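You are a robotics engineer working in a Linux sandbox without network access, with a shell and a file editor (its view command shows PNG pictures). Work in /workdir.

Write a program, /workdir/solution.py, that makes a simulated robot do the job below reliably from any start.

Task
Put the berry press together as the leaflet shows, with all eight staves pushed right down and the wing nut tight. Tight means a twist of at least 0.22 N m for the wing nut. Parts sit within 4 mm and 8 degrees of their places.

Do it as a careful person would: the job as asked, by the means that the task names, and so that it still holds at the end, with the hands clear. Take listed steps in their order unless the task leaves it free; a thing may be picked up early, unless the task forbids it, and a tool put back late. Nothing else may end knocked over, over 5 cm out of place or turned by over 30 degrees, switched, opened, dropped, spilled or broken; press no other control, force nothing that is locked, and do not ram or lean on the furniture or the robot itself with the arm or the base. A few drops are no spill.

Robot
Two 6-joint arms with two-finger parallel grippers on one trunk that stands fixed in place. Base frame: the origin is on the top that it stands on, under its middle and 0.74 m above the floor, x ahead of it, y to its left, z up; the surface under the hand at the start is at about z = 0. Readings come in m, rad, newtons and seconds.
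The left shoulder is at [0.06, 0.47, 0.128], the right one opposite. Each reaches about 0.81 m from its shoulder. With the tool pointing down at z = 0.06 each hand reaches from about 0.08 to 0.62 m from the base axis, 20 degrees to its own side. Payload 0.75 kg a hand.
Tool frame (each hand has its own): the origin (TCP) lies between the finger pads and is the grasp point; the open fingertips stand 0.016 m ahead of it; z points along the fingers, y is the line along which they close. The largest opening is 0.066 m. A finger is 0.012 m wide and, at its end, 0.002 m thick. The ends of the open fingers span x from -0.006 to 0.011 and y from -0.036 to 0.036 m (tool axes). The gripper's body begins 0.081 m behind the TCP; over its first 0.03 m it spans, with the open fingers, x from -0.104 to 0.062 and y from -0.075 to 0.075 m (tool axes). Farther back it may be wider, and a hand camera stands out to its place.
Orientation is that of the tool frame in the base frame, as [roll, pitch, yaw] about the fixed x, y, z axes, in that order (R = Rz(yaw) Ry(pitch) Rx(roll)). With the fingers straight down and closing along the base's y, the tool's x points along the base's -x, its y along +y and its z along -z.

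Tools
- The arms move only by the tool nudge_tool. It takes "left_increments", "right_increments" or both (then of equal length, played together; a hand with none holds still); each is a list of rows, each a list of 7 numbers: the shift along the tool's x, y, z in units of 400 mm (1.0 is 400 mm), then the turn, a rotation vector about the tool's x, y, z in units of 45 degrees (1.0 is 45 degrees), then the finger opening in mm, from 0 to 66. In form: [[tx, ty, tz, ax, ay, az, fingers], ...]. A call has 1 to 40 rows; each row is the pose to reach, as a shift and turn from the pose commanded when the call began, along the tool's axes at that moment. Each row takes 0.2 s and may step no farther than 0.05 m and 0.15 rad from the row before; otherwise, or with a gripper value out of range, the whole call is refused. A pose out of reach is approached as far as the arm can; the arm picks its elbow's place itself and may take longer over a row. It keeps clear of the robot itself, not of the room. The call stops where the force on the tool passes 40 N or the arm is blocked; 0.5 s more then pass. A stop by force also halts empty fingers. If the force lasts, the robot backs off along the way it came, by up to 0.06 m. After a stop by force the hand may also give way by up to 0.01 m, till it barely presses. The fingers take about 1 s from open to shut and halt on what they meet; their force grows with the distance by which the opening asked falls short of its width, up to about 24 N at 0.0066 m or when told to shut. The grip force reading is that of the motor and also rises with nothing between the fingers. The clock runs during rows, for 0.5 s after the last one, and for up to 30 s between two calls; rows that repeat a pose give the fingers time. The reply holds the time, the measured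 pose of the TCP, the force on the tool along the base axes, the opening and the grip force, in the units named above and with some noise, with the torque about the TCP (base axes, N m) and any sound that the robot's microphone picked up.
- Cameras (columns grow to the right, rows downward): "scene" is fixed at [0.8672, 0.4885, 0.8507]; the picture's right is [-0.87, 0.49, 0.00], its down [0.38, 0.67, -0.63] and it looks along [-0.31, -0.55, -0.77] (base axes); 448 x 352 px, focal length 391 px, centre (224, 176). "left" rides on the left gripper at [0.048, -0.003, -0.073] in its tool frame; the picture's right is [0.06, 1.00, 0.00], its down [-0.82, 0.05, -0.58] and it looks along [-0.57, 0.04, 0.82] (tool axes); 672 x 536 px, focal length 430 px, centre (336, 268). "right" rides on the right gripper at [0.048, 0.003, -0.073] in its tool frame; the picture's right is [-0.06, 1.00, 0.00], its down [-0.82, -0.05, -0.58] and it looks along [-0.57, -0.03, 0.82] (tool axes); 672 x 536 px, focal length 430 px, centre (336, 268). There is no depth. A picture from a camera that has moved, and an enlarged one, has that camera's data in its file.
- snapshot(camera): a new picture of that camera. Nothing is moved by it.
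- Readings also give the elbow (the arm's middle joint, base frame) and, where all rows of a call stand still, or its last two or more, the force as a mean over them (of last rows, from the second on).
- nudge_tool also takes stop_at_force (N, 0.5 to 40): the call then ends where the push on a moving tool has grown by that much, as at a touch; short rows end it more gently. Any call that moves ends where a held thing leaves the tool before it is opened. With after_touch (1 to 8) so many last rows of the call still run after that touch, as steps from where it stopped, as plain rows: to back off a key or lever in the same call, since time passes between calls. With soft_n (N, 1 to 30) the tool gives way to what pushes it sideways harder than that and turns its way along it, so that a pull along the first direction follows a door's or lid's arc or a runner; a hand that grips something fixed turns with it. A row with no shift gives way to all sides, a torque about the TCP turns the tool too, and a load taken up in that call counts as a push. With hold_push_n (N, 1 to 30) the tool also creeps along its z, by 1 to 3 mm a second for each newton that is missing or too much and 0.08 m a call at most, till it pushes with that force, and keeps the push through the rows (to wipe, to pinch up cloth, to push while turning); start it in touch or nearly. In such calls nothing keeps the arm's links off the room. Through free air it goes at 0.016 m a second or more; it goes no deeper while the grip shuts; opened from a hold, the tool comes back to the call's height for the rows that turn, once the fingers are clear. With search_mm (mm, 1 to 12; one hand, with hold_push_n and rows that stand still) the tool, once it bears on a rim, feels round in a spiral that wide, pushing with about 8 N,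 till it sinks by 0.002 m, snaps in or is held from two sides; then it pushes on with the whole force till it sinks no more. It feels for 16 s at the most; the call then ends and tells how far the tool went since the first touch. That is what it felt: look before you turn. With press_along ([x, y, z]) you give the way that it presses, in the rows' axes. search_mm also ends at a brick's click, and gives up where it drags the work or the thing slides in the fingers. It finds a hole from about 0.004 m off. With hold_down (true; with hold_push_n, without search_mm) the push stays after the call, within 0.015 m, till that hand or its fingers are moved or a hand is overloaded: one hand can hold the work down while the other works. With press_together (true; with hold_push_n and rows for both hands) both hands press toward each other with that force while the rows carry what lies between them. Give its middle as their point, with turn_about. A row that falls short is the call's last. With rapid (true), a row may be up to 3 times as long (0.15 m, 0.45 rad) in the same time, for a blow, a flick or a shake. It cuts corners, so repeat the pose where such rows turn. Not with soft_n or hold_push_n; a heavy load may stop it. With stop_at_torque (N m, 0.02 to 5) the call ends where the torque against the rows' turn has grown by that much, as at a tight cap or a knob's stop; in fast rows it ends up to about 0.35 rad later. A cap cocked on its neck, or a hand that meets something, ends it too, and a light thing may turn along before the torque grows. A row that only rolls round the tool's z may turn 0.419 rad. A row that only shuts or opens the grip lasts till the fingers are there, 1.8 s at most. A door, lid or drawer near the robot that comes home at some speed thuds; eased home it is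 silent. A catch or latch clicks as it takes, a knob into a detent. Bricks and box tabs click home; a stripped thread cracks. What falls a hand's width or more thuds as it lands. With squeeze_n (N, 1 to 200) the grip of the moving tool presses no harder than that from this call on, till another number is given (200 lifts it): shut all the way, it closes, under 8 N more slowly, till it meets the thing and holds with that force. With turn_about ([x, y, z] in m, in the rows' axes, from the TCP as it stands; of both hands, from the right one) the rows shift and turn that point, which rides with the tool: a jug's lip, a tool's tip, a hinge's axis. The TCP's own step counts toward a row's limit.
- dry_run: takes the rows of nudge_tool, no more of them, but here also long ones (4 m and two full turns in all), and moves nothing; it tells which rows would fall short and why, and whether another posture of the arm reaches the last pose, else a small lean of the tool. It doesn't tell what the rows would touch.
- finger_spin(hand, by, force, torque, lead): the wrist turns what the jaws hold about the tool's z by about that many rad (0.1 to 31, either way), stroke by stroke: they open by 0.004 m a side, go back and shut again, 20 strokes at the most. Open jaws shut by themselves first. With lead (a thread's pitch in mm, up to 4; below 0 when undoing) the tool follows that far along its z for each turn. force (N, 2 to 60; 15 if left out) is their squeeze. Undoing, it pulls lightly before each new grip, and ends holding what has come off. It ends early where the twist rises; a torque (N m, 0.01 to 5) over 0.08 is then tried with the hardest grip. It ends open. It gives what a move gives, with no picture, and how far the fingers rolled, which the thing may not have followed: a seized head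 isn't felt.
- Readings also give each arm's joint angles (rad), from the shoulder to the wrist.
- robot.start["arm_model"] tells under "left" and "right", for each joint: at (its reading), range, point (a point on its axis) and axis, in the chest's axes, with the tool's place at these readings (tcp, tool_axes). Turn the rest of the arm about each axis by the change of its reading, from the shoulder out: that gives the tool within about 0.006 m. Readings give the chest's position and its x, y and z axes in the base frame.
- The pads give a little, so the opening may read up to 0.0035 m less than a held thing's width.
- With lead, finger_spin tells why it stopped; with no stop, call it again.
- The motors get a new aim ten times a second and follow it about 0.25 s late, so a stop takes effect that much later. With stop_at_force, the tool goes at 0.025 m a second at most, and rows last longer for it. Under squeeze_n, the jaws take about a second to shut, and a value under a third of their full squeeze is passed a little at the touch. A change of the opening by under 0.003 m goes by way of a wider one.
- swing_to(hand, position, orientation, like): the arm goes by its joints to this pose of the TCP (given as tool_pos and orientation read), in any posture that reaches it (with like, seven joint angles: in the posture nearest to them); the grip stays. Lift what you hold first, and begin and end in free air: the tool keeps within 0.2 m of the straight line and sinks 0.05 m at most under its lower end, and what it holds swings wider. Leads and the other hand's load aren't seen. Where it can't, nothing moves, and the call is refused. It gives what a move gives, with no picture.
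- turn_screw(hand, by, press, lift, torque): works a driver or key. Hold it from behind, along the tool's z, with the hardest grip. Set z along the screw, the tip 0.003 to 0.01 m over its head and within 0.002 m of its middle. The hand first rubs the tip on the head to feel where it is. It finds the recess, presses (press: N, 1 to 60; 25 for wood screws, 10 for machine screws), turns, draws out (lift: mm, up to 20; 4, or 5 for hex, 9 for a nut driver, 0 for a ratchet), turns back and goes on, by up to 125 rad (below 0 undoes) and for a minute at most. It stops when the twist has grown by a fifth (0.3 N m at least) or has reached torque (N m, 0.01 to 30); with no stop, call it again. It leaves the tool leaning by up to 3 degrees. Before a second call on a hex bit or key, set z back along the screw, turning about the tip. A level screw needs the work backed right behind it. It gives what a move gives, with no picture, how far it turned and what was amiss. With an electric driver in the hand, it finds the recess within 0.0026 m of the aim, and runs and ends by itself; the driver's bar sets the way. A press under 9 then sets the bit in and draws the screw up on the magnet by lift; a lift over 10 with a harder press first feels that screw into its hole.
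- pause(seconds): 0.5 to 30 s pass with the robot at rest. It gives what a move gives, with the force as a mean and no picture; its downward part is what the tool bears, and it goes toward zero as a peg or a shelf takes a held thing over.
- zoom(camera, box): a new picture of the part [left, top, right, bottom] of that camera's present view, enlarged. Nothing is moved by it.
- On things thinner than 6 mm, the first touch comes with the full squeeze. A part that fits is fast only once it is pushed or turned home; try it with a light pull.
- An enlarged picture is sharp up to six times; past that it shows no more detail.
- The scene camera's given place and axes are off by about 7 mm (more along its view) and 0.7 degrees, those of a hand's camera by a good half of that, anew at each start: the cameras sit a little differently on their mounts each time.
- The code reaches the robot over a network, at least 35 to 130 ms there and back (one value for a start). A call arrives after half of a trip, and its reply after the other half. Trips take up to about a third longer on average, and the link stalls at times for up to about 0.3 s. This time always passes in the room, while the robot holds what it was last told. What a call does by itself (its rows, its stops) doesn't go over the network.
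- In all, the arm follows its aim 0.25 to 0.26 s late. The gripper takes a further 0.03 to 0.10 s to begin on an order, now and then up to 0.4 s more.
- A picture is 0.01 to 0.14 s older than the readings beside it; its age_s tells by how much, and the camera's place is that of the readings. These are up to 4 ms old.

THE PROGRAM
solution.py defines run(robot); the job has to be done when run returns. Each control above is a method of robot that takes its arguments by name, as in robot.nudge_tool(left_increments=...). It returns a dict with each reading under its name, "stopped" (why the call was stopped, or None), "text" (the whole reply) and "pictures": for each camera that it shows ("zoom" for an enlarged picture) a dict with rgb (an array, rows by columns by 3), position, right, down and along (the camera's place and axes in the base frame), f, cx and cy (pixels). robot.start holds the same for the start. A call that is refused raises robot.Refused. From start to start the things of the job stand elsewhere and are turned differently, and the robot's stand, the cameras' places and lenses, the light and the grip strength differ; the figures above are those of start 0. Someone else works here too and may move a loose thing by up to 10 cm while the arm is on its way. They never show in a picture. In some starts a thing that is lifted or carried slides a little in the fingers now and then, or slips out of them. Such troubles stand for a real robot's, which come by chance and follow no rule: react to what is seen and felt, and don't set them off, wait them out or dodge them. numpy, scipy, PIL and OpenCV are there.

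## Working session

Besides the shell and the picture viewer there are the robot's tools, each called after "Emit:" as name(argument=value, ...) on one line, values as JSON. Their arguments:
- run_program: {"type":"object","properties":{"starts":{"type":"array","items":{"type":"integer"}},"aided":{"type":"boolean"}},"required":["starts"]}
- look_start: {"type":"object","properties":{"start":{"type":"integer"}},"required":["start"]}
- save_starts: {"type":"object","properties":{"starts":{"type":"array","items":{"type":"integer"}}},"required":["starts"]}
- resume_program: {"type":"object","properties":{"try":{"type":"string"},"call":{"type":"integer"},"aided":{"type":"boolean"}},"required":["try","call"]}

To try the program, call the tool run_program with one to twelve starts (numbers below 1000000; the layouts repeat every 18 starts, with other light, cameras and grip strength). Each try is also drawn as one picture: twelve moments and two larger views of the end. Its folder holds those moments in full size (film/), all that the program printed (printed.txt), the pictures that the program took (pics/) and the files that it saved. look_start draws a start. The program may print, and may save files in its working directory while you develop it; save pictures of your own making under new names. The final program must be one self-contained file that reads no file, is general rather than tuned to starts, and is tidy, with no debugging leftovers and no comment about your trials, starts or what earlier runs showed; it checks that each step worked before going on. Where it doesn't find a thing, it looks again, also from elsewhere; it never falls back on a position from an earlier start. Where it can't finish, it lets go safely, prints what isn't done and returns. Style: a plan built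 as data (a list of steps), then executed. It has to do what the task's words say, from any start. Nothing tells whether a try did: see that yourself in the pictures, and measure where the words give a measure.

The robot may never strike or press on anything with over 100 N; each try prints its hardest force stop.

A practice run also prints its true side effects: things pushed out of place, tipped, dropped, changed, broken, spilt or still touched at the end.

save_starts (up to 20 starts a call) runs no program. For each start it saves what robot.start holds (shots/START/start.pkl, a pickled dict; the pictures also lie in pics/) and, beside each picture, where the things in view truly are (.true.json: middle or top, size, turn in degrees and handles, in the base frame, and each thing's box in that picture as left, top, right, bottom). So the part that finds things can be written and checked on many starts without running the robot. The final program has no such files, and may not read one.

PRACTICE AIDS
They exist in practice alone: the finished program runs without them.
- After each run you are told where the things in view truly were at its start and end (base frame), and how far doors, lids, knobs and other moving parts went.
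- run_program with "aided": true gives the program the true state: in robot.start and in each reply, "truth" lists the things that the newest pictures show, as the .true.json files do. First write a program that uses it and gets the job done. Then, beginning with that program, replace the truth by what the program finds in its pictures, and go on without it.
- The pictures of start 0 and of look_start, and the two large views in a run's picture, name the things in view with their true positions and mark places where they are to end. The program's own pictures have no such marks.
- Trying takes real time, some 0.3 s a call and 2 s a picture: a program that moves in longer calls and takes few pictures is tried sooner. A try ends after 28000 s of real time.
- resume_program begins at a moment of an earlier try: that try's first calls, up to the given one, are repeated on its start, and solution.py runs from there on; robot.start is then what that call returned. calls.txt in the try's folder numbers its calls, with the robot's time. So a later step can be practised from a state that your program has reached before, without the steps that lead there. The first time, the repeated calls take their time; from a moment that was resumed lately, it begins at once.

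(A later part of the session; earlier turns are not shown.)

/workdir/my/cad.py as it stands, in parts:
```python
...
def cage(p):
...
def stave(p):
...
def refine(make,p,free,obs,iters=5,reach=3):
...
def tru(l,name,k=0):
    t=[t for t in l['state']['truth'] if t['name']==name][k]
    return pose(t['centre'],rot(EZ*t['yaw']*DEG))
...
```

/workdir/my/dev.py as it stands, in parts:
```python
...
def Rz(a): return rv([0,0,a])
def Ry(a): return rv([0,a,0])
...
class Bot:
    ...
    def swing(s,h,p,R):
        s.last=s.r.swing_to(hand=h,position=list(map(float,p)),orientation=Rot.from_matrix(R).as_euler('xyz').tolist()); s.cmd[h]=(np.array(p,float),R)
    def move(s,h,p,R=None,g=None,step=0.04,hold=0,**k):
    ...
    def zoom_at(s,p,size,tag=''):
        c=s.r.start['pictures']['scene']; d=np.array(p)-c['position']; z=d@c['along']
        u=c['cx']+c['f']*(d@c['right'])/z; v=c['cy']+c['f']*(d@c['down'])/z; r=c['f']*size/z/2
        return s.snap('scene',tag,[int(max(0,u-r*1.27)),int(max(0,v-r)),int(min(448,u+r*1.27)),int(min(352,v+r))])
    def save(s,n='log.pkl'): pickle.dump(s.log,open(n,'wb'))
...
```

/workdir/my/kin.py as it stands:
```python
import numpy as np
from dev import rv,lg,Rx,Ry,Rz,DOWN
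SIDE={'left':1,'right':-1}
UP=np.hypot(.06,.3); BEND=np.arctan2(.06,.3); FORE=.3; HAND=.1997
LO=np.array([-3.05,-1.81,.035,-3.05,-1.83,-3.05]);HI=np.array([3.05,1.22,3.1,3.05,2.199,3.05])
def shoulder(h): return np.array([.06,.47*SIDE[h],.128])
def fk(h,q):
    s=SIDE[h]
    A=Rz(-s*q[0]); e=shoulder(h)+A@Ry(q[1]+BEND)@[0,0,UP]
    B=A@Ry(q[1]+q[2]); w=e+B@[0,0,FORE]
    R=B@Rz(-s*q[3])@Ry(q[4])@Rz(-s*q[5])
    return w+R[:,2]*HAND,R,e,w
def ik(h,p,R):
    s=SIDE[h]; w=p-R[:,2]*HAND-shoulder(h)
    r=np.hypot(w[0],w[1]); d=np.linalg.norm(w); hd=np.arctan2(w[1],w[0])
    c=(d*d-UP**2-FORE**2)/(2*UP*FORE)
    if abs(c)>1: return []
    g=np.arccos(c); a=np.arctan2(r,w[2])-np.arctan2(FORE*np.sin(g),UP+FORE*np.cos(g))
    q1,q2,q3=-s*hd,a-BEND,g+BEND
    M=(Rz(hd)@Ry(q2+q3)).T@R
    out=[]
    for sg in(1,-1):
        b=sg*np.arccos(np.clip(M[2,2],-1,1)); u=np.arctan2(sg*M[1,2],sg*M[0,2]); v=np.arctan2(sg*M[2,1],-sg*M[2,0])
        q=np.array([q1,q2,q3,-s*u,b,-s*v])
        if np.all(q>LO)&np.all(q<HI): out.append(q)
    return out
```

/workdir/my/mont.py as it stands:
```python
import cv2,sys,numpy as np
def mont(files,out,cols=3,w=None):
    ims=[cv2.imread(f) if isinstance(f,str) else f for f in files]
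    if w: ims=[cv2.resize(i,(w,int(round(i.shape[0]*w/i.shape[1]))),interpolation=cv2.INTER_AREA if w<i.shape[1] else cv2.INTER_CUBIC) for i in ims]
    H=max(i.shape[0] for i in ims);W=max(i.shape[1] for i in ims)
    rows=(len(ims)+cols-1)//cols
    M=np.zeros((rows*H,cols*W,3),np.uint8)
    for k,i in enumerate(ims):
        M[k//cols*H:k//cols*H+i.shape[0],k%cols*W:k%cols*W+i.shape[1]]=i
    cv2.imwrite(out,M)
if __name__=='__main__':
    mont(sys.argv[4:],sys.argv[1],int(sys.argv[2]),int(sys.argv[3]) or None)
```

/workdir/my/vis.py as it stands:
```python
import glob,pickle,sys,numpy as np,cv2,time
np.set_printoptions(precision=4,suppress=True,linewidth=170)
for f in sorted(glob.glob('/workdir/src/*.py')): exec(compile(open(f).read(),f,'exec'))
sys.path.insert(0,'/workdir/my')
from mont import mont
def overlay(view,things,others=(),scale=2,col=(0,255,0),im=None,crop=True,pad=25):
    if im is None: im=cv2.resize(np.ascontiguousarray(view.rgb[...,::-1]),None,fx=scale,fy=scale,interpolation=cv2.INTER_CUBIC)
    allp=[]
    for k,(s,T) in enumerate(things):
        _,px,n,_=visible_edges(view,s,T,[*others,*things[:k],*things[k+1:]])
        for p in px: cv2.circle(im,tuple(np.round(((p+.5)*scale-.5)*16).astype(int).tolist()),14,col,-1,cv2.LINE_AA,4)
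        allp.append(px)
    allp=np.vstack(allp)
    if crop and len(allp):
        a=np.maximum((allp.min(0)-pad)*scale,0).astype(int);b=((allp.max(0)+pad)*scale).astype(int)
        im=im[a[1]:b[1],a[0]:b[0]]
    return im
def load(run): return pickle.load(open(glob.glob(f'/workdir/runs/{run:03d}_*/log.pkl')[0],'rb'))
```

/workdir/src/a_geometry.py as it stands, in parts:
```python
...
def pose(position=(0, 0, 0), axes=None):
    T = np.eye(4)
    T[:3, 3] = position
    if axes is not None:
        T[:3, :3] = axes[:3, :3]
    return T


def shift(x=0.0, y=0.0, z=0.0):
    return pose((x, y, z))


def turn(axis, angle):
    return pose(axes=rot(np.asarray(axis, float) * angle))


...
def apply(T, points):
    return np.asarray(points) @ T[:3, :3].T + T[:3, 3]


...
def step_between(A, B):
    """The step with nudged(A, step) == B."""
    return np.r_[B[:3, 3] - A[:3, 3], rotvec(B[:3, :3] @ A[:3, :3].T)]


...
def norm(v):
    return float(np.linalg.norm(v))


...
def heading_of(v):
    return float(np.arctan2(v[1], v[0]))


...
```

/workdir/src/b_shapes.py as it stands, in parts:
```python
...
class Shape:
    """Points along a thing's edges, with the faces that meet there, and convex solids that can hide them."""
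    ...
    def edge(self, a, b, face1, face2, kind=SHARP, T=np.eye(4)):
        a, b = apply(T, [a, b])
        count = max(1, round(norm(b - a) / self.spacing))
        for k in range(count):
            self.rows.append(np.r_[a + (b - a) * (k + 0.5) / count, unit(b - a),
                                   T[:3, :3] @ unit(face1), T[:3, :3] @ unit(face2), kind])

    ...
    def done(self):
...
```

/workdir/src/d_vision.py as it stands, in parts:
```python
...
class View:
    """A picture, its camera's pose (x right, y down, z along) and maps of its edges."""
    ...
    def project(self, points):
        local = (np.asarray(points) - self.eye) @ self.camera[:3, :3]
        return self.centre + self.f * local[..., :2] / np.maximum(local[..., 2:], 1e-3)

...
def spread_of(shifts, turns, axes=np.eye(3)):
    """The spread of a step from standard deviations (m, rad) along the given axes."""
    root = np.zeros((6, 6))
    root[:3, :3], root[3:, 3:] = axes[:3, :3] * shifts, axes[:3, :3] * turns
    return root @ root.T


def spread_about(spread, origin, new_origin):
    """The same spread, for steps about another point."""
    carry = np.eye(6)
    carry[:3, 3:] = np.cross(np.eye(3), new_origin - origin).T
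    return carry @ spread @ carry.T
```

```bash
cd /workdir/my; sed -i "s#^def load.*#def load(run,start=None): return pickle.load(open(glob.glob(f'/workdir/runs/{run:03d}_start{start if start is not None else chr(42)}/log.pkl')[0],'rb'))#" vis.py; cat > t2.py <<'E'
from cad import *
from scipy.spatial.transform import Rotation as Rot
pc={'o': 59.7, 'i': 41.4, 'si': 44.6, 'so': 56.8, 'sw': 29.3, 'H': 60, 't1': 11.5, 't0': 11.5, 'ch': -1.0, 'p0': 47, 'p1': 60.7, 'pw': 10.2, 'hl': 82.0, 'hw': 21.4, 'h0': 47.5, 'h1': 60}
C=cage(pc); S=stave(dict(t=11,w=28,l=80,c=2))
out={}
for st in (12,15):
    L=load(7,st)
    for l in L:
        if l['tag'] not in('calR','calL'): continue
        h=l['cam']; v=View(l['pic']); s=l['state']
        if h=='right': things=[(C,tru(l,'stave cage')@shift(z=-.03))]
        else:
            c=np.array([t['centre'] for t in s['truth'] if t['name']=='oak stave']); d=c[:4].mean(0)-c[4:].mean(0)
            things=[(S,pose(x-[0,0,.0005],rot(EZ*heading_of(d)))@turn(EY,np.pi/2)) for x in c]
        o=np.mean([T[:3,3] for _,T in things],0)
        f=fit(v,things,o,spread_about(spread_of(np.ones(3)*5*MM,np.ones(3)*3*DEG),v.eye,o))
        Y=pose(s[h+'_tool_pos'],Rot.from_euler('xyz',s[h+'_orientation']).as_matrix())
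        X=inv(f.motion)@Y
        e=step_between(Y,X); q=np.delete(s[h+'_joint angles'],2)
        out.setdefault((st,h),[]).append(dict(q=q,Y=Y,cam=inv(f.motion)@v.camera,camread=v.camera,score=f.score,sd=np.sqrt(np.diag(f.spread))))
        print(st,h[0],'%.2f'%f.score,q.round(2),(e[:3]*1000).round(1),(e[3:]/DEG).round(1),'tool',(Y[:3,:3].T@e[:3]*1000).round(1),(Y[:3,:3].T@e[3:]/DEG).round(1))
pickle.dump(out,open('cal.pkl','wb'))
E
python3 t2.py
```

```text
12 r 0.83 [0.51 0.29 1.26 0.   1.6  0.01] [ 0.2 -1.6  1.8] [2.2 2.  1. ] tool [ 0.6 -1.5 -1.7] [-2.9  0.7 -1. ]
12 r 0.84 [ 0.49  0.3   1.26  0.    1.6  -0.71] [0.6 0.  1.7] [2.  1.9 0.9] tool [-0.2 -0.5 -1.7] [-2.4 -1.2 -1. ]
12 r 0.82 [ 0.48  0.32  1.23  0.    1.61 -1.42] [-0.1  1.5  1.6] [1.9 1.4 1. ] tool [-1.4 -0.4 -1.6] [-0.7 -2.3 -1. ]
12 r 0.83 [ 0.48  0.35  1.18 -0.    1.63 -2.11] [-1.4  1.9  1.9] [2.  1.1 1. ] tool [-2.2 -0.8 -1.9] [ 1.2 -2.  -1. ]
12 r 0.82 [ 0.48  0.34  1.22 -0.    1.61 -1.42] [0.  1.5 1.8] [1.8 1.5 1. ] tool [-1.4 -0.5 -1.9] [-0.8 -2.2 -1. ]
12 r 0.83 [ 0.5   0.3   1.27 -0.    1.6   0.  ] [ 0.1 -1.6  2. ] [2.2 2.1 0.9] tool [ 0.7 -1.4 -1.9] [-2.9  0.8 -1. ]
12 r 0.82 [0.52 0.3  1.26 0.   1.6  0.72] [-1.6 -2.1  1.4] [2.4 2.  0.9] tool [ 1.2 -2.4 -1.3] [-1.9  2.4 -1. ]
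12 r 0.85 [0.53 0.32 1.23 0.   1.61 1.42] [-2.8 -2.2  1.6] [2.7 1.8 1. ] tool [ 0.  -3.5 -1.5] [-0.2  3.2 -1. ]
12 r 0.82 [0.53 0.36 1.17 0.   1.64 2.12] [-3.6 -1.2  2. ] [2.7 1.6 1.1] tool [-1.3 -3.7 -1.9] [ 1.6  2.6 -1.2]
12 r 0.84 [0.52 0.37 1.14 0.   1.64 2.81] [-3.7  0.2  1.9] [2.7 1.3 1. ] tool [-2.3 -2.9 -1.9] [ 2.7  1.2 -1.1]
12 r 0.83 [0.52 0.37 1.15 0.   1.64 2.13] [-3.4 -1.   1.8] [2.7 1.6 1.1] tool [-1.1 -3.4 -1.8] [ 1.7  2.7 -1.1]
12 r 0.81 [0.53 0.32 1.25 0.   1.61 0.73] [-1.5 -2.5  1.6] [2.5 2.  0.9] tool [ 1.  -2.7 -1.5] [-2.   2.4 -1. ]
12 r 0.80 [ 0.51 -0.14  1.84 -0.01  1.17  0.02] [ 0.1 -1.3  1.6] [1.7 1.8 0.5] tool [ 0.1 -1.2 -1.7] [-2.4  0.8  0.2]
12 r 0.74 [ 0.51 -0.55  2.31 -0.    0.8   0.01] [ 0.  -1.1  1.7] [ 1.2  1.5 -0.2] tool [-0.5 -1.  -1.7] [-1.4  0.7  1.1]
12 r 0.73 [ 1.13 -0.07  1.91 -0.62  1.28  1.6 ] [-2.3 -5.1 -2.3] [ 0.1  3.3 -0.8] tool [ 1.9 -5.6  1.6] [1.1 3.2 0.2]
12 r 0.73 [-0.12 -0.08  1.91  0.61  1.29 -1.58] [ 4.4 -0.5  6.6] [ 2.3 -1.   0. ] tool [-4.3 -4.2 -5.2] [ 0.2 -2.5 -0.2]
12 r 0.72 [ 0.51 -0.99  2.77 -0.01  0.47  0.01] [ 0.7 -1.2  1.6] [ 1.3  1.4 -0.8] tool [-1.2 -1.4 -1. ] [-0.5  0.6  1.9]
12 r 0.84 [ 0.51  0.19  1.25 -0.    1.72  0.01] [-0.9 -0.8  2. ] [2.  1.9 1.3] tool [ 1.2 -0.3 -2. ] [-2.7  0.7 -1.3]
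12 r 0.81 [ 0.5   0.28  1.39 -0.    1.48  0.01] [ 0.2 -1.7  1.6] [2.2 2.1 0.7] tool [ 0.6 -1.5 -1.6] [-2.9  0.9 -0.7]
12 l 0.65 [ 0.59  0.41  1.26 -0.    1.48  0.1 ] [-4.2 -1.6 -0.3] [-4.4  0.8  4.3] tool [ 3.  -3.4  0.3] [ 4.3 -1.3 -4.3]
12 l 0.69 [0.61 0.43 1.23 0.   1.5  0.91] [-6.  -4.2  0.2] [-4.6  1.   4.4] tool [ 7.  -2.2 -0.2] [ 4.1  2.4 -4.3]
12 l 0.55 [0.62 0.48 1.15 0.   1.53 1.62] [-6.4 -5.9  0.9] [-5.   0.4  3.8] tool [ 8.4  2.2 -0.8] [ 2.4  4.5 -3.7]
12 l 0.62 [ 0.56  0.45  1.22  0.    1.51 -0.74] [-0.6 -0.8  1.7] [-3.8  0.9  4.1] tool [-0.6 -0.8 -1.7] [ 2.  -3.5 -3.9]
12 l 0.68 [ 0.55  0.46  1.17 -0.    1.53 -1.45] [ 2.2 -1.9  2.8] [-3.6  0.7  4. ] tool [-0.8  2.7 -2.8] [-0.8 -3.7 -4. ]
12 l 0.66 [ 0.61  0.04  1.78 -0.03  1.06  0.11] [-3.6 -1.1  0.7] [-4.9  1.3  4.6] tool [ 2.4 -2.7 -1.3] [ 3.5 -1.2 -5.8]
12 l 0.77 [ 0.67 -0.32  2.26 -0.16  0.64  0.27] [-4.2  1.3 -0.4] [-5.7  1.7  4.8] tool [ 3.9 -0.9 -2. ] [ 2.3 -1.2 -7.2]
12 l 0.76 [ 0.11 -0.08  2.02  0.63  1.   -1.39] [4.9 5.8 3.6] [-4.2 -0.2  6.3] tool [ 1.   6.6 -5.1] [-2.4 -4.1 -6. ]
12 l 0.77 [-0.2  -0.02  2.26  1.08  1.05 -2.04] [ 8.5 12.5  2.3] [-2.5  0.1  7.3] tool [ 3.6 12.4 -8.1] [-5.1 -2.3 -5.4]
12 l 0.70 [0.59 0.32 1.14 0.   1.69 0.09] [-3.3 -3.2  1. ] [-4.   1.2  3.3] tool [ 1.4 -4.4 -0.9] [ 4.1 -0.9 -3.3]
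15 r 0.82 [ 0.5   0.25  1.32  0.    1.59 -0.  ] [-1.6  1.1 10.1] [-0.3  1.2  5.2] tool [  1.1   1.7 -10.1] [-0.2  1.2 -5.2]
15 r 0.83 [ 0.48  0.26  1.32 -0.    1.59 -0.72] [-2.5 -0.8 10. ] [-0.5  1.2  5.1] tool [  1.9   2.2 -10. ] [-0.9  1.  -5.1]
15 r 0.81 [ 0.47  0.28  1.29 -0.    1.59 -1.42] [-2.2 -2.6 10. ] [-0.7  1.   5. ] tool [  1.8   3.1 -10. ] [-1.1  0.5 -5. ]
15 r 0.82 [ 0.47  0.31  1.24 -0.    1.61 -2.12] [-0.5 -4.4  9.9] [-0.7  0.7  5.1] tool [ 1.8  4.1 -9.9] [-1.  -0.1 -5.1]
15 r 0.82 [ 0.47  0.31  1.27 -0.    1.6  -1.44] [-1.9 -2.5  9.7] [-0.7  1.1  5.1] tool [ 1.8  2.9 -9.6] [-1.2  0.5 -5.1]
15 r 0.80 [ 0.49  0.26  1.33  0.    1.58 -0.02] [-1.5  1.2 10.2] [-0.2  1.3  5.2] tool [  1.    1.8 -10.1] [-0.3  1.2 -5.2]
15 r 0.80 [0.52 0.26 1.33 0.   1.58 0.71] [0.4 2.2 9.8] [-0.   1.   5.2] tool [ 0.3  2.1 -9.9] [ 0.3  0.8 -5.2]
15 r 0.82 [0.52 0.28 1.29 0.   1.59 1.42] [2.9 1.7 9.5] [-0.2  0.8  5.3] tool [-0.5  3.2 -9.5] [ 0.7  0.2 -5.3]
15 r 0.82 [ 0.52  0.31  1.24 -0.    1.61  2.12] [ 4.1 -0.1  9.8] [-0.2  0.6  5.2] tool [-0.1  3.9 -9.9] [ 0.5 -0.3 -5.2]
15 r 0.82 [ 0.51  0.33  1.21 -0.    1.61  2.8 ] [ 3.7 -2.7  9.9] [-0.4  0.5  5.2] tool [ 0.3  4.5 -9.9] [ 0.  -0.6 -5.2]
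15 r 0.80 [ 0.52  0.33  1.23 -0.    1.61  2.12] [ 4.3 -0.3  9.9] [-0.1  0.6  5.2] tool [ -0.3   4.1 -10. ] [ 0.5 -0.3 -5.2]
15 r 0.80 [0.52 0.28 1.31 0.   1.58 0.72] [0.4 2.1 9.8] [-0.   1.   5.2] tool [ 0.3  1.9 -9.8] [ 0.3  0.9 -5.2]
15 r 0.86 [0.5  0.67 0.67 0.   2.12 0.  ] [ 0.2  2.3 10.6] [1.1 1.9 4.8] tool [  2.1   1.9 -10.5] [-0.2  1.2 -5.1]
15 r 0.80 [ 0.5  -0.18  1.88  0.    1.17 -0.  ] [-3.7  0.3  9. ] [-1.6  0.5  5. ] tool [ 0.5  2.1 -9.5] [-0.2  1.2 -5.1]
15 r 0.73 [ 0.49 -0.6   2.34  0.    0.83 -0.01] [-5.6  0.4  6.1] [-2.9 -0.3  4.1] tool [ 0.6  3.  -7.6] [-0.   1.1 -4.9]
15 r 0.74 [ 1.14 -0.11  1.93 -0.61  1.3   1.59] [-1.5  3.3  7.9] [-3.2  1.1  3.5] tool [-2.4  2.6 -7.9] [ 0.8  0.1 -4.8]
15 r 0.72 [-0.15 -0.1   1.93  0.62  1.3  -1.6 ] [-5.9 -3.2  7.4] [-0.5 -2.1  4.7] tool [-0.2  4.9 -8.7] [-0.8  0.  -5.1]
15 r 0.73 [ 0.52 -1.06  2.79 -0.04  0.53  0.05] [-7.1  0.7  3.5] [-3.9 -0.9  3. ] tool [ 1.   4.  -6.9] [ 0.1  1.1 -4.9]
15 r 0.84 [ 0.5   0.15  1.31  0.    1.7  -0.  ] [-2.3  1.1 10.2] [-0.3  1.   5.2] tool [  1.6   2.1 -10.2] [-0.1  1.1 -5.2]
15 r 0.79 [ 0.5   0.24  1.46  0.    1.46 -0.  ] [-1.4  1.1  9.8] [-0.3  1.3  5.2] tool [ 0.7  1.6 -9.8] [-0.3  1.3 -5.2]
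15 l 0.73 [0.6  0.42 1.24 0.   1.51 0.11] [-1.8  1.   0.5] [ 1.5 -3.9 -0. ] tool [ 2.1  0.1 -0.5] [-3.2 -2.7 -0.1]
15 l 0.67 [0.62 0.45 1.2  0.   1.52 0.92] [-3.3 -2.1  1.2] [ 1.5 -3.3  0.5] tool [ 3.8 -1.1 -1.1] [-0.5 -3.6 -0.5]
15 l 0.70 [0.63 0.49 1.12 0.   1.54 1.63] [-1.8 -4.9  1.9] [ 1.1 -2.7  0.8] tool [ 5.1 -1.1 -1.9] [ 1.7 -2.4 -0.9]
15 l 0.68 [ 0.58  0.47  1.2   0.    1.51 -0.72] [1.8 0.4 0.6] [ 1.6 -4.   0.1] tool [-0.1  1.8 -0.7] [-4.2  0.4 -0.2]
15 l 0.70 [ 0.57  0.48  1.15  0.    1.53 -1.44] [ 4.8 -1.6 -0.2] [ 1.2 -3.5  0. ] tool [0.5 5.  0.1] [-2.7  2.5 -0.1]
15 l 0.81 [ 0.63  0.05  1.76 -0.04  1.06  0.14] [-2.4  0.5  1.7] [ 0.9 -3.8 -0.5] tool [ 1.8 -0.7 -2.3] [-2.4 -2.9  1.2]
15 l 0.82 [ 0.69 -0.3   2.26 -0.18  0.63  0.3 ] [-5.4 -1.9  3.2] [ 0.2 -3.5 -1.4] tool [ 1.5 -4.2 -4.8] [-0.8 -3.   2.2]
15 l 0.82 [ 0.14 -0.07  2.02  0.63  0.99 -1.36] [-2.2  7.4 -4.2] [ 2.9 -1.8  0.4] tool [ 8.7  0.6 -0.8] [-2.5  2.1  1.1]
15 l 0.85 [-0.17 -0.04  2.27  1.09  1.04 -2.04] [ -7.9   6.6 -10.8] [ 3.4  0.5 -0.2] tool [14.1 -5.  -0.3] [-0.3  3.4  0.8]
15 l 0.78 [0.61 0.34 1.11 0.   1.71 0.1 ] [0.1 1.  1.2] [ 1.5 -3.5  0.5] tool [ 0.4  1.  -1.2] [-3.  -2.3 -0.6]
```

```bash
cd /workdir/my; cat > t3.py <<'E'
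from vis import *
import kin
out=pickle.load(open('cal.pkl','rb'))
def axes(h,q):
    s=kin.SIDE[h]; p,R,e,w=kin.fk(h,q); A=kin.Rz(-s*q[0]); B=A@kin.Ry(q[1]+q[2]); C=B@kin.Rz(-s*q[3])
    return [EZ,A[:,1],A[:,1],B[:,2],C[:,1],R[:,2]],[kin.shoulder(h),kin.shoulder(h),e,w,w,w],p,R,e,w
def feats(h,d,names):
    ax,pt,p,R,e,w=axes(h,d['q']); F=[]
    tw=lambda a,o:np.r_[np.cross(a,p-o),a]
    for n in names:
        if n=='joint': F+=[tw(a,o)*2*DEG for a,o in zip(ax,pt)]
        if n=='toolp': F+=[np.r_[R[:,k],0,0,0]*5*MM for k in range(3)]
        if n=='toolr': F+=[np.r_[0,0,0,R[:,k]]*3*DEG for k in range(3)]
        if n=='basep': F+=[np.r_[np.eye(3)[k],0,0,0]*4*MM for k in range(3)]
        if n=='baser': F+=[tw(np.eye(3)[k],pt[0])*1*DEG for k in range(3)]
        if n=='worldr': F+=[np.r_[0,0,0,np.eye(3)[k]]*3*DEG for k in range(3)]
        if n=='jointr': F+=[np.r_[0,0,0,a]*3*DEG for a in ax]
        if n=='sag':
            for a,o in list(zip(ax,pt))[1:5]:
                c=w+R[:,2]*.08; tau=np.cross(c-o,-EZ)@a
                F.append(tw(a,o)*tau/0.3*DEG)
    return np.array(F).T
W=np.r_[np.ones(3)/(.4*MM),np.ones(3)/(.12*DEG)]
for names in (['joint','toolp','toolr'],['joint','toolp','toolr','basep','baser'],['joint','toolp','toolr','basep','baser','sag'],['toolp','toolr','basep','worldr'],['toolp','toolr','basep','jointr'],['joint','toolp','toolr','basep','baser','sag','jointr','worldr']):
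    print(names)
    for (st,h),D in out.items():
        A=np.vstack([feats(h,d,names)*W[:,None] for d in D]); b=np.concatenate([step_between(d['Y'],d['cam']@inv(d['camread'])@d['Y'])*W for d in D])
        x=np.linalg.solve(A.T@A+np.eye(A.shape[1]),A.T@b); r=((b-A@x).reshape(-1,6)/W)
        print(' ',st,h[0],'rms mm %.2f deg %.2f'%(np.sqrt((r[:,:3]**2).mean())*1000,np.sqrt((r[:,3:]**2).mean())/DEG),x.round(1) if len(names) in(3,6) else '')
E
python3 t3.py
```

```text
['joint', 'toolp', 'toolr']
  12 r rms mm 0.37 deg 0.13 [-0.6 -0.  -0.1  1.4  0.3 -0.3 -0.1 -0.4 -0.  -0.   0.1 -0.5]
  12 l rms mm 1.08 deg 0.32 [ 0.6 -0.5  0.7 -2.1 -1.2 -0.4  0.8  0.3 -0.3 -0.   0.1 -0.6]
  15 r rms mm 0.77 deg 0.10 [-0.1  0.2 -0.4 -0.   0.6 -0.8  0.2  0.7 -1.7 -0.1  0.1 -1.2]
  15 l rms mm 1.14 deg 0.28 [-0.7 -0.4  0.7  1.4 -1.4 -0.2  0.8  0.4 -0.6 -0.2 -0.  -0.4]
['joint', 'toolp', 'toolr', 'basep', 'baser']
  12 r rms mm 0.26 deg 0.13 
  12 l rms mm 0.81 deg 0.24 
  15 r rms mm 0.24 deg 0.10 
  15 l rms mm 0.56 deg 0.23 
['joint', 'toolp', 'toolr', 'basep', 'baser', 'sag']
  12 r rms mm 0.26 deg 0.13 [-0.5  0.1 -0.3  1.3  0.3 -0.3 -0.2 -0.4 -0.  -0.   0.2 -0.5 -0.2  0.  -0.2  0.3 -0.1 -0.2  0.   0.2  0.5 -0.4]
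  12 l rms mm 0.75 deg 0.22 [ 0.7  0.   0.8 -2.3 -1.  -0.3  0.7  0.5 -0.7  0.1  0.1 -0.5 -1.3 -0.4 -1.1  0.3 -0.5  0.4 -0.2 -1.2 -1.4 -2.1]
  15 r rms mm 0.23 deg 0.10 [-0.2  0.  -0.  -0.1  0.6 -0.8  0.2  0.6 -1.7 -0.1  0.1 -1.3  0.5  0.9 -0.1  0.2 -0.2 -0.1  0.1 -0.2  0.5  0.1]
  15 l rms mm 0.54 deg 0.21 [-0.5 -0.3 -0.2  1.5 -1.2 -0.2  0.7  0.4 -0.8 -0.1  0.  -0.3 -1.3 -0.  -0.6 -0.   0.1 -0.2  0.2  0.9  0.1 -1.6]
['toolp', 'toolr', 'basep', 'worldr']
  12 r rms mm 1.09 deg 0.37 
  12 l rms mm 3.07 deg 0.79 
  15 r rms mm 0.68 deg 0.21 
  15 l rms mm 2.15 deg 0.78 
['toolp', 'toolr', 'basep', 'jointr']
  12 r rms mm 1.09 deg 0.12 
  12 l rms mm 3.07 deg 0.26 
  15 r rms mm 0.68 deg 0.10 
  15 l rms mm 2.15 deg 0.22 
['joint', 'toolp', 'toolr', 'basep', 'baser', 'sag', 'jointr', 'worldr']
  12 r rms mm 0.22 deg 0.10 
  12 l rms mm 0.57 deg 0.17 
  15 r rms mm 0.21 deg 0.09 
  15 l rms mm 0.39 deg 0.19 
```

```bash
cd /workdir/my; cat > t4.py <<'E'
from cad import *
A=load(7,12);B=load(7,15);L=load(5);M=load(6)
def collect(make,p,name,tag,base,tilt=0):
    obs=[]
    for l in A+B+M+L[:12]:
        if l['tag']!=tag: continue
        v=View(l['pic']); T=tru(l,name)@base
        t=[t for t in l['state']['truth'] if t['name']==name][0]
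        if name=='oak stave': T=pose(T[:3,3],rot(EZ*DEG*(1 if l in A+M else 0)))@turn(EY,np.pi/2) if 0 else pose(T[:3,3])@turn(EY,np.pi/2)
        tl=t['tilt']*DEG if name!='oak stave' else 0
        sp=spread_of(np.ones(3)*6*MM,np.ones(3)*DEG) if l['cam']=='scene' else spread_about(spread_of(np.ones(3)*5*MM,np.ones(3)*3*DEG),v.eye,T[:3,3])
        sp=sp+spread_of(np.zeros(3),[tl,tl,0])
        f=fit(v,[(make(p),T)],T[:3,3],sp); print('%.2f'%f.score,end=' ')
        obs.append([v,f.motion@T,1] if l['cam']=='scene' and not tl else [v,f.motion@T])
    return obs
ims=[]
def go(make,p,name,tag,base,free,show=(0,)):
    obs=collect(make,p,name,tag,base); p=refine(make,p,free.split(),obs,8)
    for k in show: 
        im=overlay(obs[k][0],[(make(p),obs[k][1])],scale=2,pad=12); s=440/max(im.shape[:2]); ims.append(cv2.resize(im,None,fx=s,fy=s,interpolation=cv2.INTER_AREA if s<1 else cv2.INTER_CUBIC))
go(pan,dict(R=77,r=72.5,top=44,fl=28,bot=24,si=9,so=12,sl=100,sb=24,st=42,sr=6,H=171,l0=62,l1=67,lw=17,lt=36),'press pan','pan',shift(0,.0115,-.086),'r top fl bot si so sl sb st sr l0 l1 lw lt',(0,4,2))
go(nut,dict(r=13,h=17,b=6,t=7,x0=11,z0=3,x1=27,z1=12,x2=29,z2=27,x3=22,z3=28,x4=11,z4=16),'wing nut','wing nut',shift(z=-.014),'h b t z0 x1 z1 z2 x3 z4',(0,1,4))
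go(ring,dict(r=17,h=10,b=7.5),'thrust collar','thrust collar',shift(),'h b',(0,))
go(ring,dict(r=13,h=50,b=9),'drain tube','drain tube',shift(),'r b',(0,))
go(plate,dict(r=39,h=34,d=11,hr=16,b=7.5),'pressing plate','pressing plate',shift(),'h d hr b',(0,1))
go(block,dict(l=72,w=30,h=16,b=7),'pressing block','pressing block',shift(),'w h b',(0,))
go(stave,dict(t=11,w=28,l=80,c=2),'oak stave','oak stave',shift(),'t w c',(0,))
mont(ims,'a.png',4)
E
python3 t4.py
```

```text
0.74 0.59 0.59 0.60 0.73 0.62 0.63 0.59 0.58 {'R': 77.0, 'r': 72.96, 'top': 43.27, 'fl': 27.86, 'bot': 24.76, 'si': 10.43, 'so': 12.43, 'sl': 99.87, 'sb': 23.15, 'st': 41.28, 'sr': 5.68, 'H': 171.0, 'l0': 62.13, 'l1': 67.16, 'lw': 17.91, 'lt': 37.16} [0.76 0.68 0.69 0.67 0.77 0.72 0.69 0.68 0.63]
0.65 0.58 0.59 0.63 0.59 0.52 0.64 {'r': 13.0, 'h': 17.75, 'b': 6.28, 't': 6.52, 'x0': 11.0, 'z0': 2.92, 'x1': 25.85, 'z1': 8.4, 'x2': 29.0, 'z2': 26.57, 'x3': 20.88, 'z3': 28.0, 'x4': 11.0, 'z4': 17.62} [0.79 0.79 0.75 0.78 0.72 0.73 0.79]
0.89 0.85 0.85 0.90 0.88 {'r': 17.0, 'h': 9.95, 'b': 7.78} [0.91 0.89 0.87 0.92 0.9 ]
0.73 0.71 0.74 0.64 0.75 0.73 0.77 {'r': 13.03, 'h': 50.0, 'b': 8.21} [0.82 0.8  0.83 0.94 0.81 0.84 0.86]
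0.56 0.61 0.60 0.81 0.76 0.81 0.78 {'r': 39.0, 'h': 34.08, 'd': 11.94, 'hr': 16.0, 'b': 7.58} [0.85 0.7  0.88 0.8  0.85 0.82 0.82]
0.93 0.81 0.77 0.90 0.88 0.92 0.88 {'l': 72.0, 'w': 29.9, 'h': 15.6, 'b': 7.01} [0.95 0.84 0.79 0.9  0.9  0.91 0.89]
0.94 0.87 0.73 0.71 0.90 0.81 0.94 {'t': 11.17, 'w': 28.0, 'l': 80.0, 'c': 1.89} [0.93 0.88 0.74 0.76 0.9  0.82 0.94]
```

View /workdir/my/a.png

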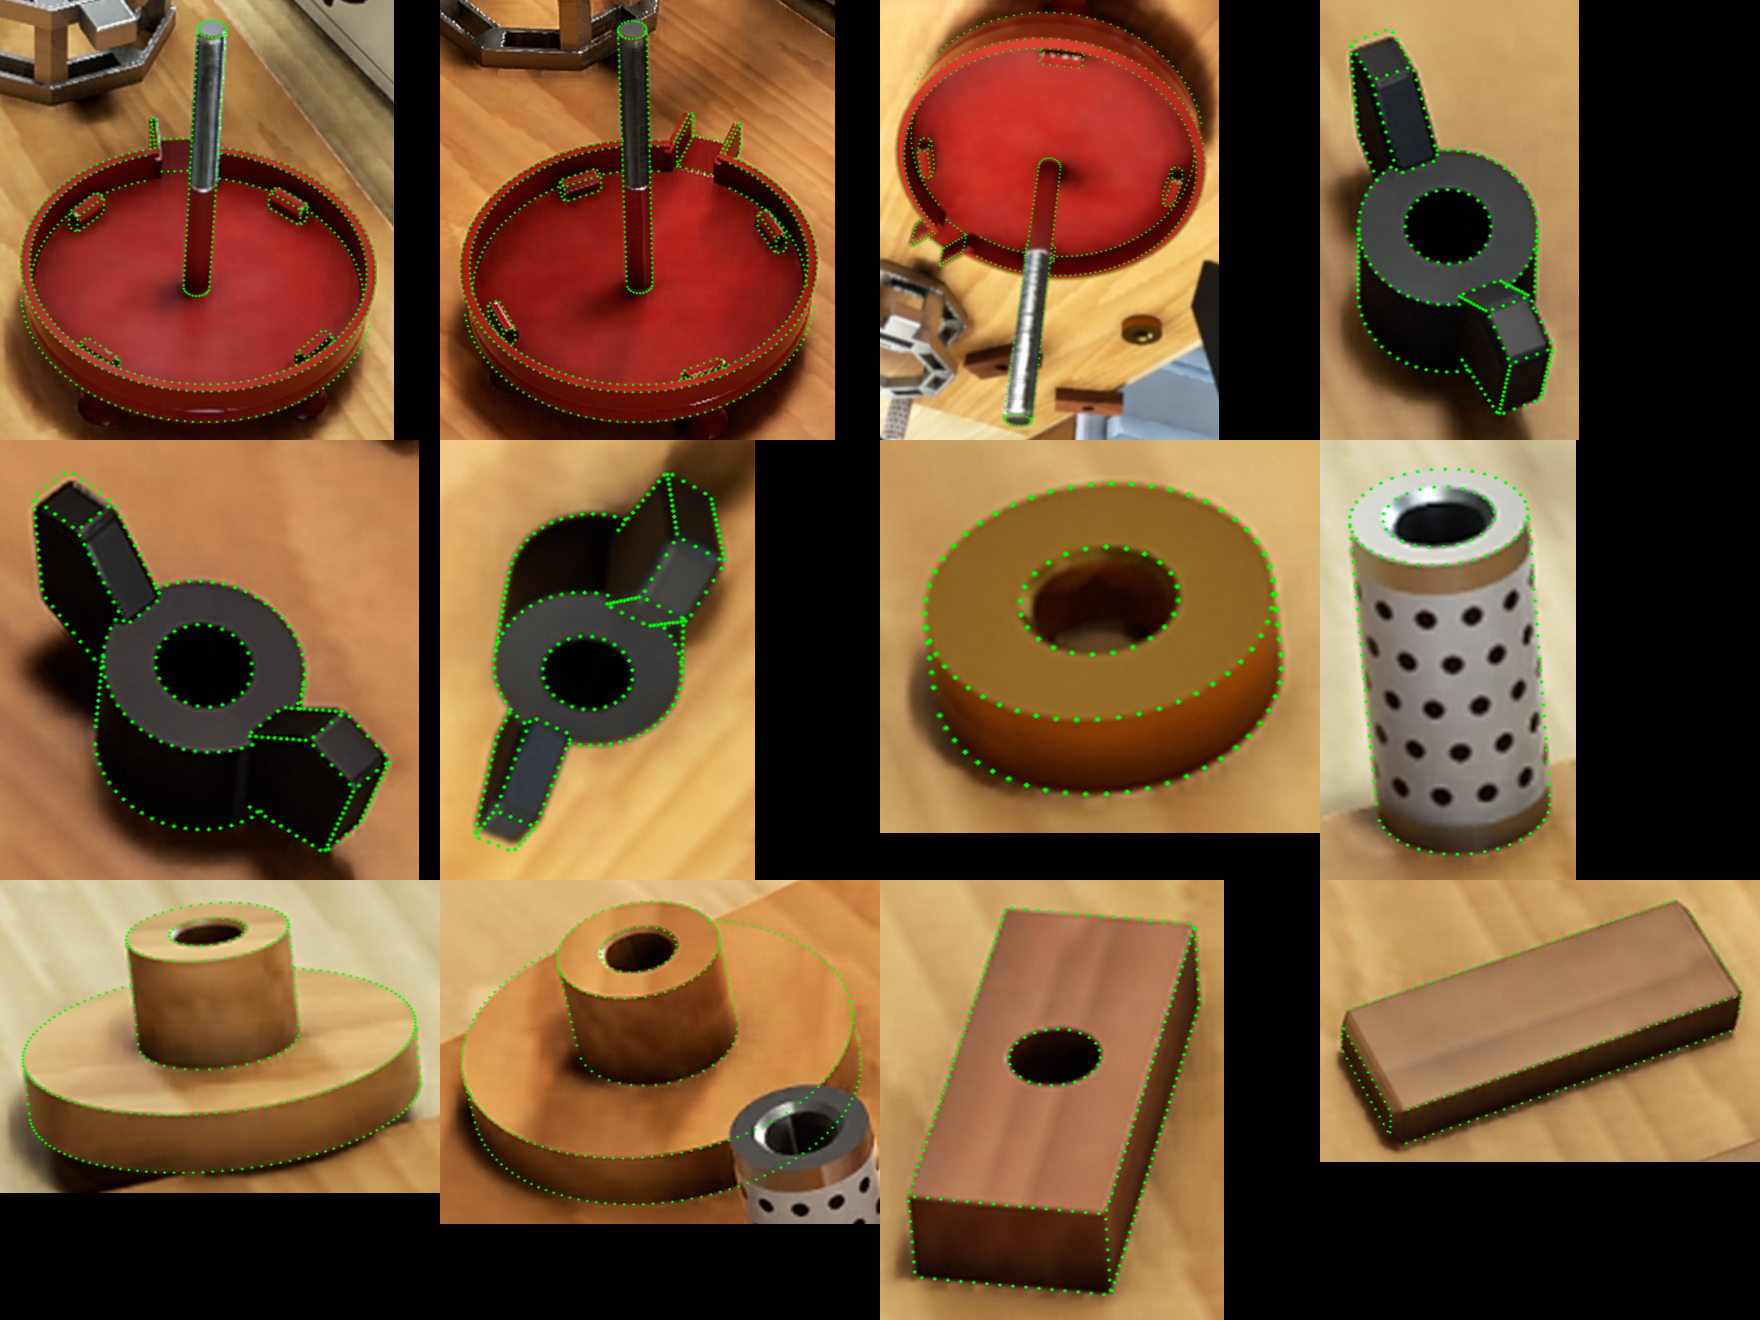

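```bash
cd /workdir; cat > solution.py <<'E'
import sys; sys.path.insert(0,'/workdir/my')
from dev import *
import kin
def run(robot):
    b=Bot(robot)
    c=robot.start['pictures']['scene']
    p=np.array([0.55,0.2,0.25]); v=p-c['position']; v/=np.linalg.norm(v)
    z=np.cross(v,[0,0,1.]); z/=np.linalg.norm(z); z*=np.sign(z[0])
    for k,(x,g) in enumerate([(v,66),(v,28),(np.cross(v,z),28),(-v,28),(-v,0)]):
        R=np.c_[x,np.cross(z,x),z]
        b.swing('left',p,R); b.move('left',p,R,g=g,hold=6)
        b.zoom_at(p-z*0.05,0.17,'gripper')
    b.save()
E
```

```text
(no output)
```

Emit:
run_program(starts=[12])

```text
start 12: the program ran to its end; ended at 23 s after 15 calls; force stops 0; side effects: none; picture: runs/008_start12/film.png
truly, at the start (base frame, m): press pan middle [0.474, -0.033, 0.1], turned -20.0 degrees; stave cage middle [0.455, -0.251, 0.044], turned 91.0 degrees; oak stave middle [0.529, 0.11, 0.02], turned 1.0 degrees; oak stave middle [0.528, 0.172, 0.02], turned 1.0 degrees; oak stave middle [0.526, 0.234, 0.02], turned 1.0 degrees; oak stave middle [0.525, 0.296, 0.02], turned 1.0 degrees; oak stave middle [0.409, 0.108, 0.02], turned 1.0 degrees; oak stave middle [0.408, 0.17, 0.02], turned 1.0 degrees; oak stave middle [0.407, 0.232, 0.02], turned 1.0 degrees; oak stave middle [0.405, 0.294, 0.02], turned 1.0 degrees; drain tube middle [0.522, -0.447, 0.039], turned 54.0 degrees; pressing plate middle [0.415, -0.49, 0.025], turned -23.0 degrees; pressing block middle [0.569, -0.267, 0.022], turned -119.0 degrees; pressing block middle [0.683, -0.291, 0.022], turned -148.0 degrees; thrust collar middle [0.639, -0.147, 0.019], turned 150.0 degrees; wing nut middle [0.622, 0.202, 0.028], turned 91.0 degrees
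truly, at the end (base frame, m): press pan middle [0.474, -0.033, 0.1], turned -20.0 degrees; stave cage middle [0.455, -0.251, 0.044], turned 91.0 degrees; oak stave middle [0.529, 0.11, 0.02], turned 1.0 degrees; oak stave middle [0.528, 0.172, 0.02], turned 1.0 degrees; oak stave middle [0.526, 0.234, 0.02], turned 1.0 degrees; oak stave middle [0.525, 0.296, 0.02], turned 1.0 degrees; oak stave middle [0.409, 0.108, 0.02], turned 1.0 degrees; oak stave middle [0.408, 0.17, 0.02], turned 1.0 degrees; oak stave middle [0.407, 0.232, 0.02], turned 1.0 degrees; oak stave middle [0.405, 0.294, 0.02], turned 1.0 degrees; drain tube middle [0.522, -0.447, 0.039], turned 54.0 degrees; pressing plate middle [0.415, -0.49, 0.025], turned -23.0 degrees; pressing block middle [0.569, -0.267, 0.022], turned -119.0 degrees; pressing block middle [0.683, -0.291, 0.022], turned -148.0 degrees; thrust collar middle [0.639, -0.147, 0.019], turned 150.0 degrees; wing nut middle [0.622, 0.202, 0.028], turned 91.0 degrees
```

```bash
cd /workdir/my; cat > t5.py <<'E'
from vis import *
L=load(8); ims=[]
for k,l in enumerate(L):
    v=View(l['pic']); s=l['state']; Y=pose(s['left_tool_pos'],Rotation.from_euler('xyz',s['left_orientation']).as_matrix())
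    a,z=np.meshgrid(np.arange(-130,40,.2),np.arange(-110,90,.2))
    P=np.stack([z*0,z,a] if k!=2 else [z,z*0+(-14 if (v.eye-Y[:3,3])@Y[:3,1]<0 else 14),a],-1)*MM
    uv=v.project(apply(Y,P)).astype(np.float32)
    im=cv2.remap(v.rgb[...,::-1].copy(),uv[...,0],uv[...,1],cv2.INTER_CUBIC); im=(255*(im/255.)**.6).astype(np.uint8)
    for t in range(-130,40,10):
        x=int((t+130)*5); im[::4,x]=(0,255,0); cv2.putText(im,str(t),(x,12),0,.45,(0,0,255),1)
    for t in range(-110,90,10):
        y=int((t+110)*5); im[y,::4]=(0,255,0); cv2.putText(im,str(t),(0,y),0,.45,(0,0,255),1)
    ims.append(im)
mont([ims[1],ims[2]],'a.png',2)
E
python3 t5.py
```

```text
(no output)
```

View /workdir/my/a.png

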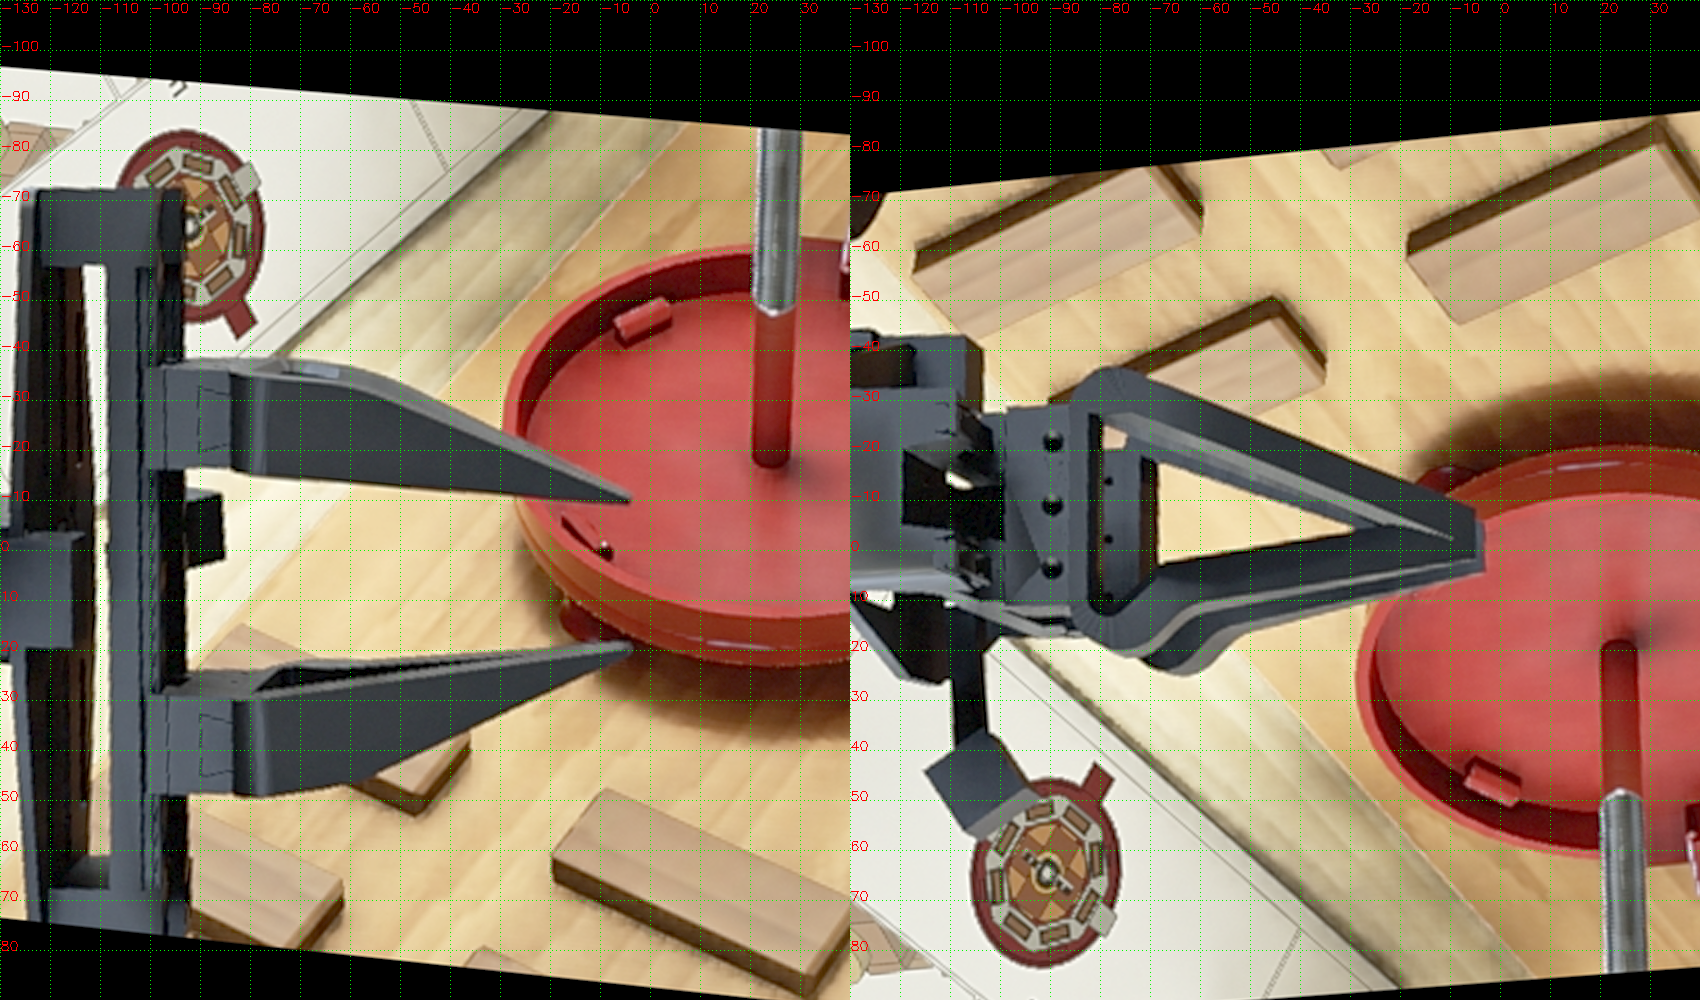

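```bash
cd /workdir/my; cat > t6.py <<'E'
from cad import *
def fingers(p,g):
    s=Shape('fingers',1*MM)
    def corner(xs,ys,d,sg):
        x=(p['xa']+p['sa']*d/100) if xs else (p['xb']-p['sb']*d/100)
        y=g/2+p['g0']/2+((p['t']+p['yo']*d/100) if ys else p['yi']*d/100)
        return np.array([x,sg*y,16-d])*MM
    for sg in(-1,1):
        D=40
        s.edge(corner(1,1,0,sg),corner(1,1,D,sg),EX,EX)
        s.edge(corner(1,0,0,sg),corner(1,0,D,sg),EX,EX) if 0 else None
        s.edge(corner(0,0,0,sg),corner(0,0,D,sg),EX,EX)
        s.edge(corner(1,0,0,sg),corner(0,0,0,sg),EX,EX)
    s.corners=[np.zeros((1,3))]
    return s.done()
p=dict(xa=6,xb=-6,sa=29,sb=29,t=2,yo=41,yi=8.7,g0=0)
obs=[]
for i in range(18):
    d=pickle.load(open(f'../shots/{i}/start.pkl','rb'))
    for h in('left','right'):
        Y=pose(d[h+'_tool_pos'],Rotation.from_euler('xyz',d[h+'_orientation']).as_matrix())
        v=View(d['pictures'][h]); v.camera=inv(Y)@v.camera
        f=fit(v,[(fingers(p,66),np.eye(4))],v.eye,spread_of(np.ones(3)*4*MM,np.ones(3)*.4*DEG))
        print('%.2f'%f.score,end=' ')
        obs.append([v,f.motion,1])
p=refine(lambda p:fingers(p,66),p,'xb sa sb t yo'.split(),obs,8,reach=4)
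E=np.array([step_between(v.camera,inv(T)@v.camera) for v,T,_ in obs]); sc=np.r_[1000,1000,1000,57.3,57.3,57.3]
print(E.mean(0)*sc,E.std(0)*sc)
print(np.mean([o[0].camera for o in obs[::2]],0),np.mean([o[0].camera for o in obs[1::2]],0))
ims=[overlay(obs[k][0],[(fingers(p,66),obs[k][1])],scale=1,crop=False) for k in (0,1,9)]
for l in load(7,12):
    if l['tag']=='fingers':
        d=l['state'];h='left';Y=pose(d[h+'_tool_pos'],Rotation.from_euler('xyz',d[h+'_orientation']).as_matrix())
        v=View(l['pic']); v.camera=inv(Y)@v.camera; g=d['left_gripper_width']*1000
        f=fit(v,[(fingers(p,g),np.eye(4))],v.eye,spread_of(np.ones(3)*4*MM,np.ones(3)*.4*DEG)); print(g,f.score,f.step*sc)
        if g<60: ims.append(overlay(v,[(fingers(p,g),f.motion)],scale=1,crop=False))
mont([i[100:420] for i in ims],'a.png',3)
E
python3 t6.py
```

```text
0.48 0.60 0.51 0.53 0.54 0.46 0.47 0.48 0.40 0.53 0.47 0.51 0.51 0.45 0.43 0.43 0.52 0.48 0.53 0.49 0.46 0.51 0.55 0.50 0.47 0.50 0.48 0.58 0.55 0.47 0.51 0.49 0.49 0.56 0.48 0.44 {'xa': 6.0, 'xb': -4.64, 'sa': 30.61, 'sb': 33.22, 't': 1.97, 'yo': 31.52, 'yi': 8.7, 'g0': 0.0} [0.59 0.67 0.64 0.71 0.63 0.55 0.59 0.65 0.49 0.56 0.6  0.57 0.58 0.6  0.58 0.57 0.52 0.58 0.58 0.57 0.55 0.57 0.69 0.61 0.6  0.62 0.59 0.67 0.63 0.61 0.61 0.6  0.53
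 0.62 0.6  0.68]
[-1.7006  0.4182 -0.0356  0.0649 -0.1837 -0.0478] [3.0632 2.7672 3.6006 0.1724 0.0605 0.1442]
[[ 0.06   -0.8168 -0.5738  0.0477]
 [ 0.9982  0.0494  0.0341 -0.0031]
 [ 0.0005 -0.5748  0.8183 -0.0737]
 [ 0.      0.      0.      1.    ]] [[-0.0598 -0.8169 -0.5737  0.0478]
 [ 0.9982 -0.0487 -0.0347  0.003 ]
 [ 0.0004 -0.5748  0.8183 -0.0723]
 [ 0.      0.      0.      1.    ]]
66.10000000000001 0.5893134690170407 [-0.6626 -1.8353 -4.9797  0.0516  0.0054 -0.002 ]
43.8 0.5259984306382883 [ 0.0994 -2.1271 -6.5994  0.0102 -0.0747  0.0432]
27.900000000000002 0.5539535027435318 [ 0.9645 -1.7582 -7.7537 -0.0184 -0.1432  0.0238]
11.9 0.49273743889368843 [-0.7505 -2.1982 -4.0252 -0.2692  0.1085  0.1715]
```

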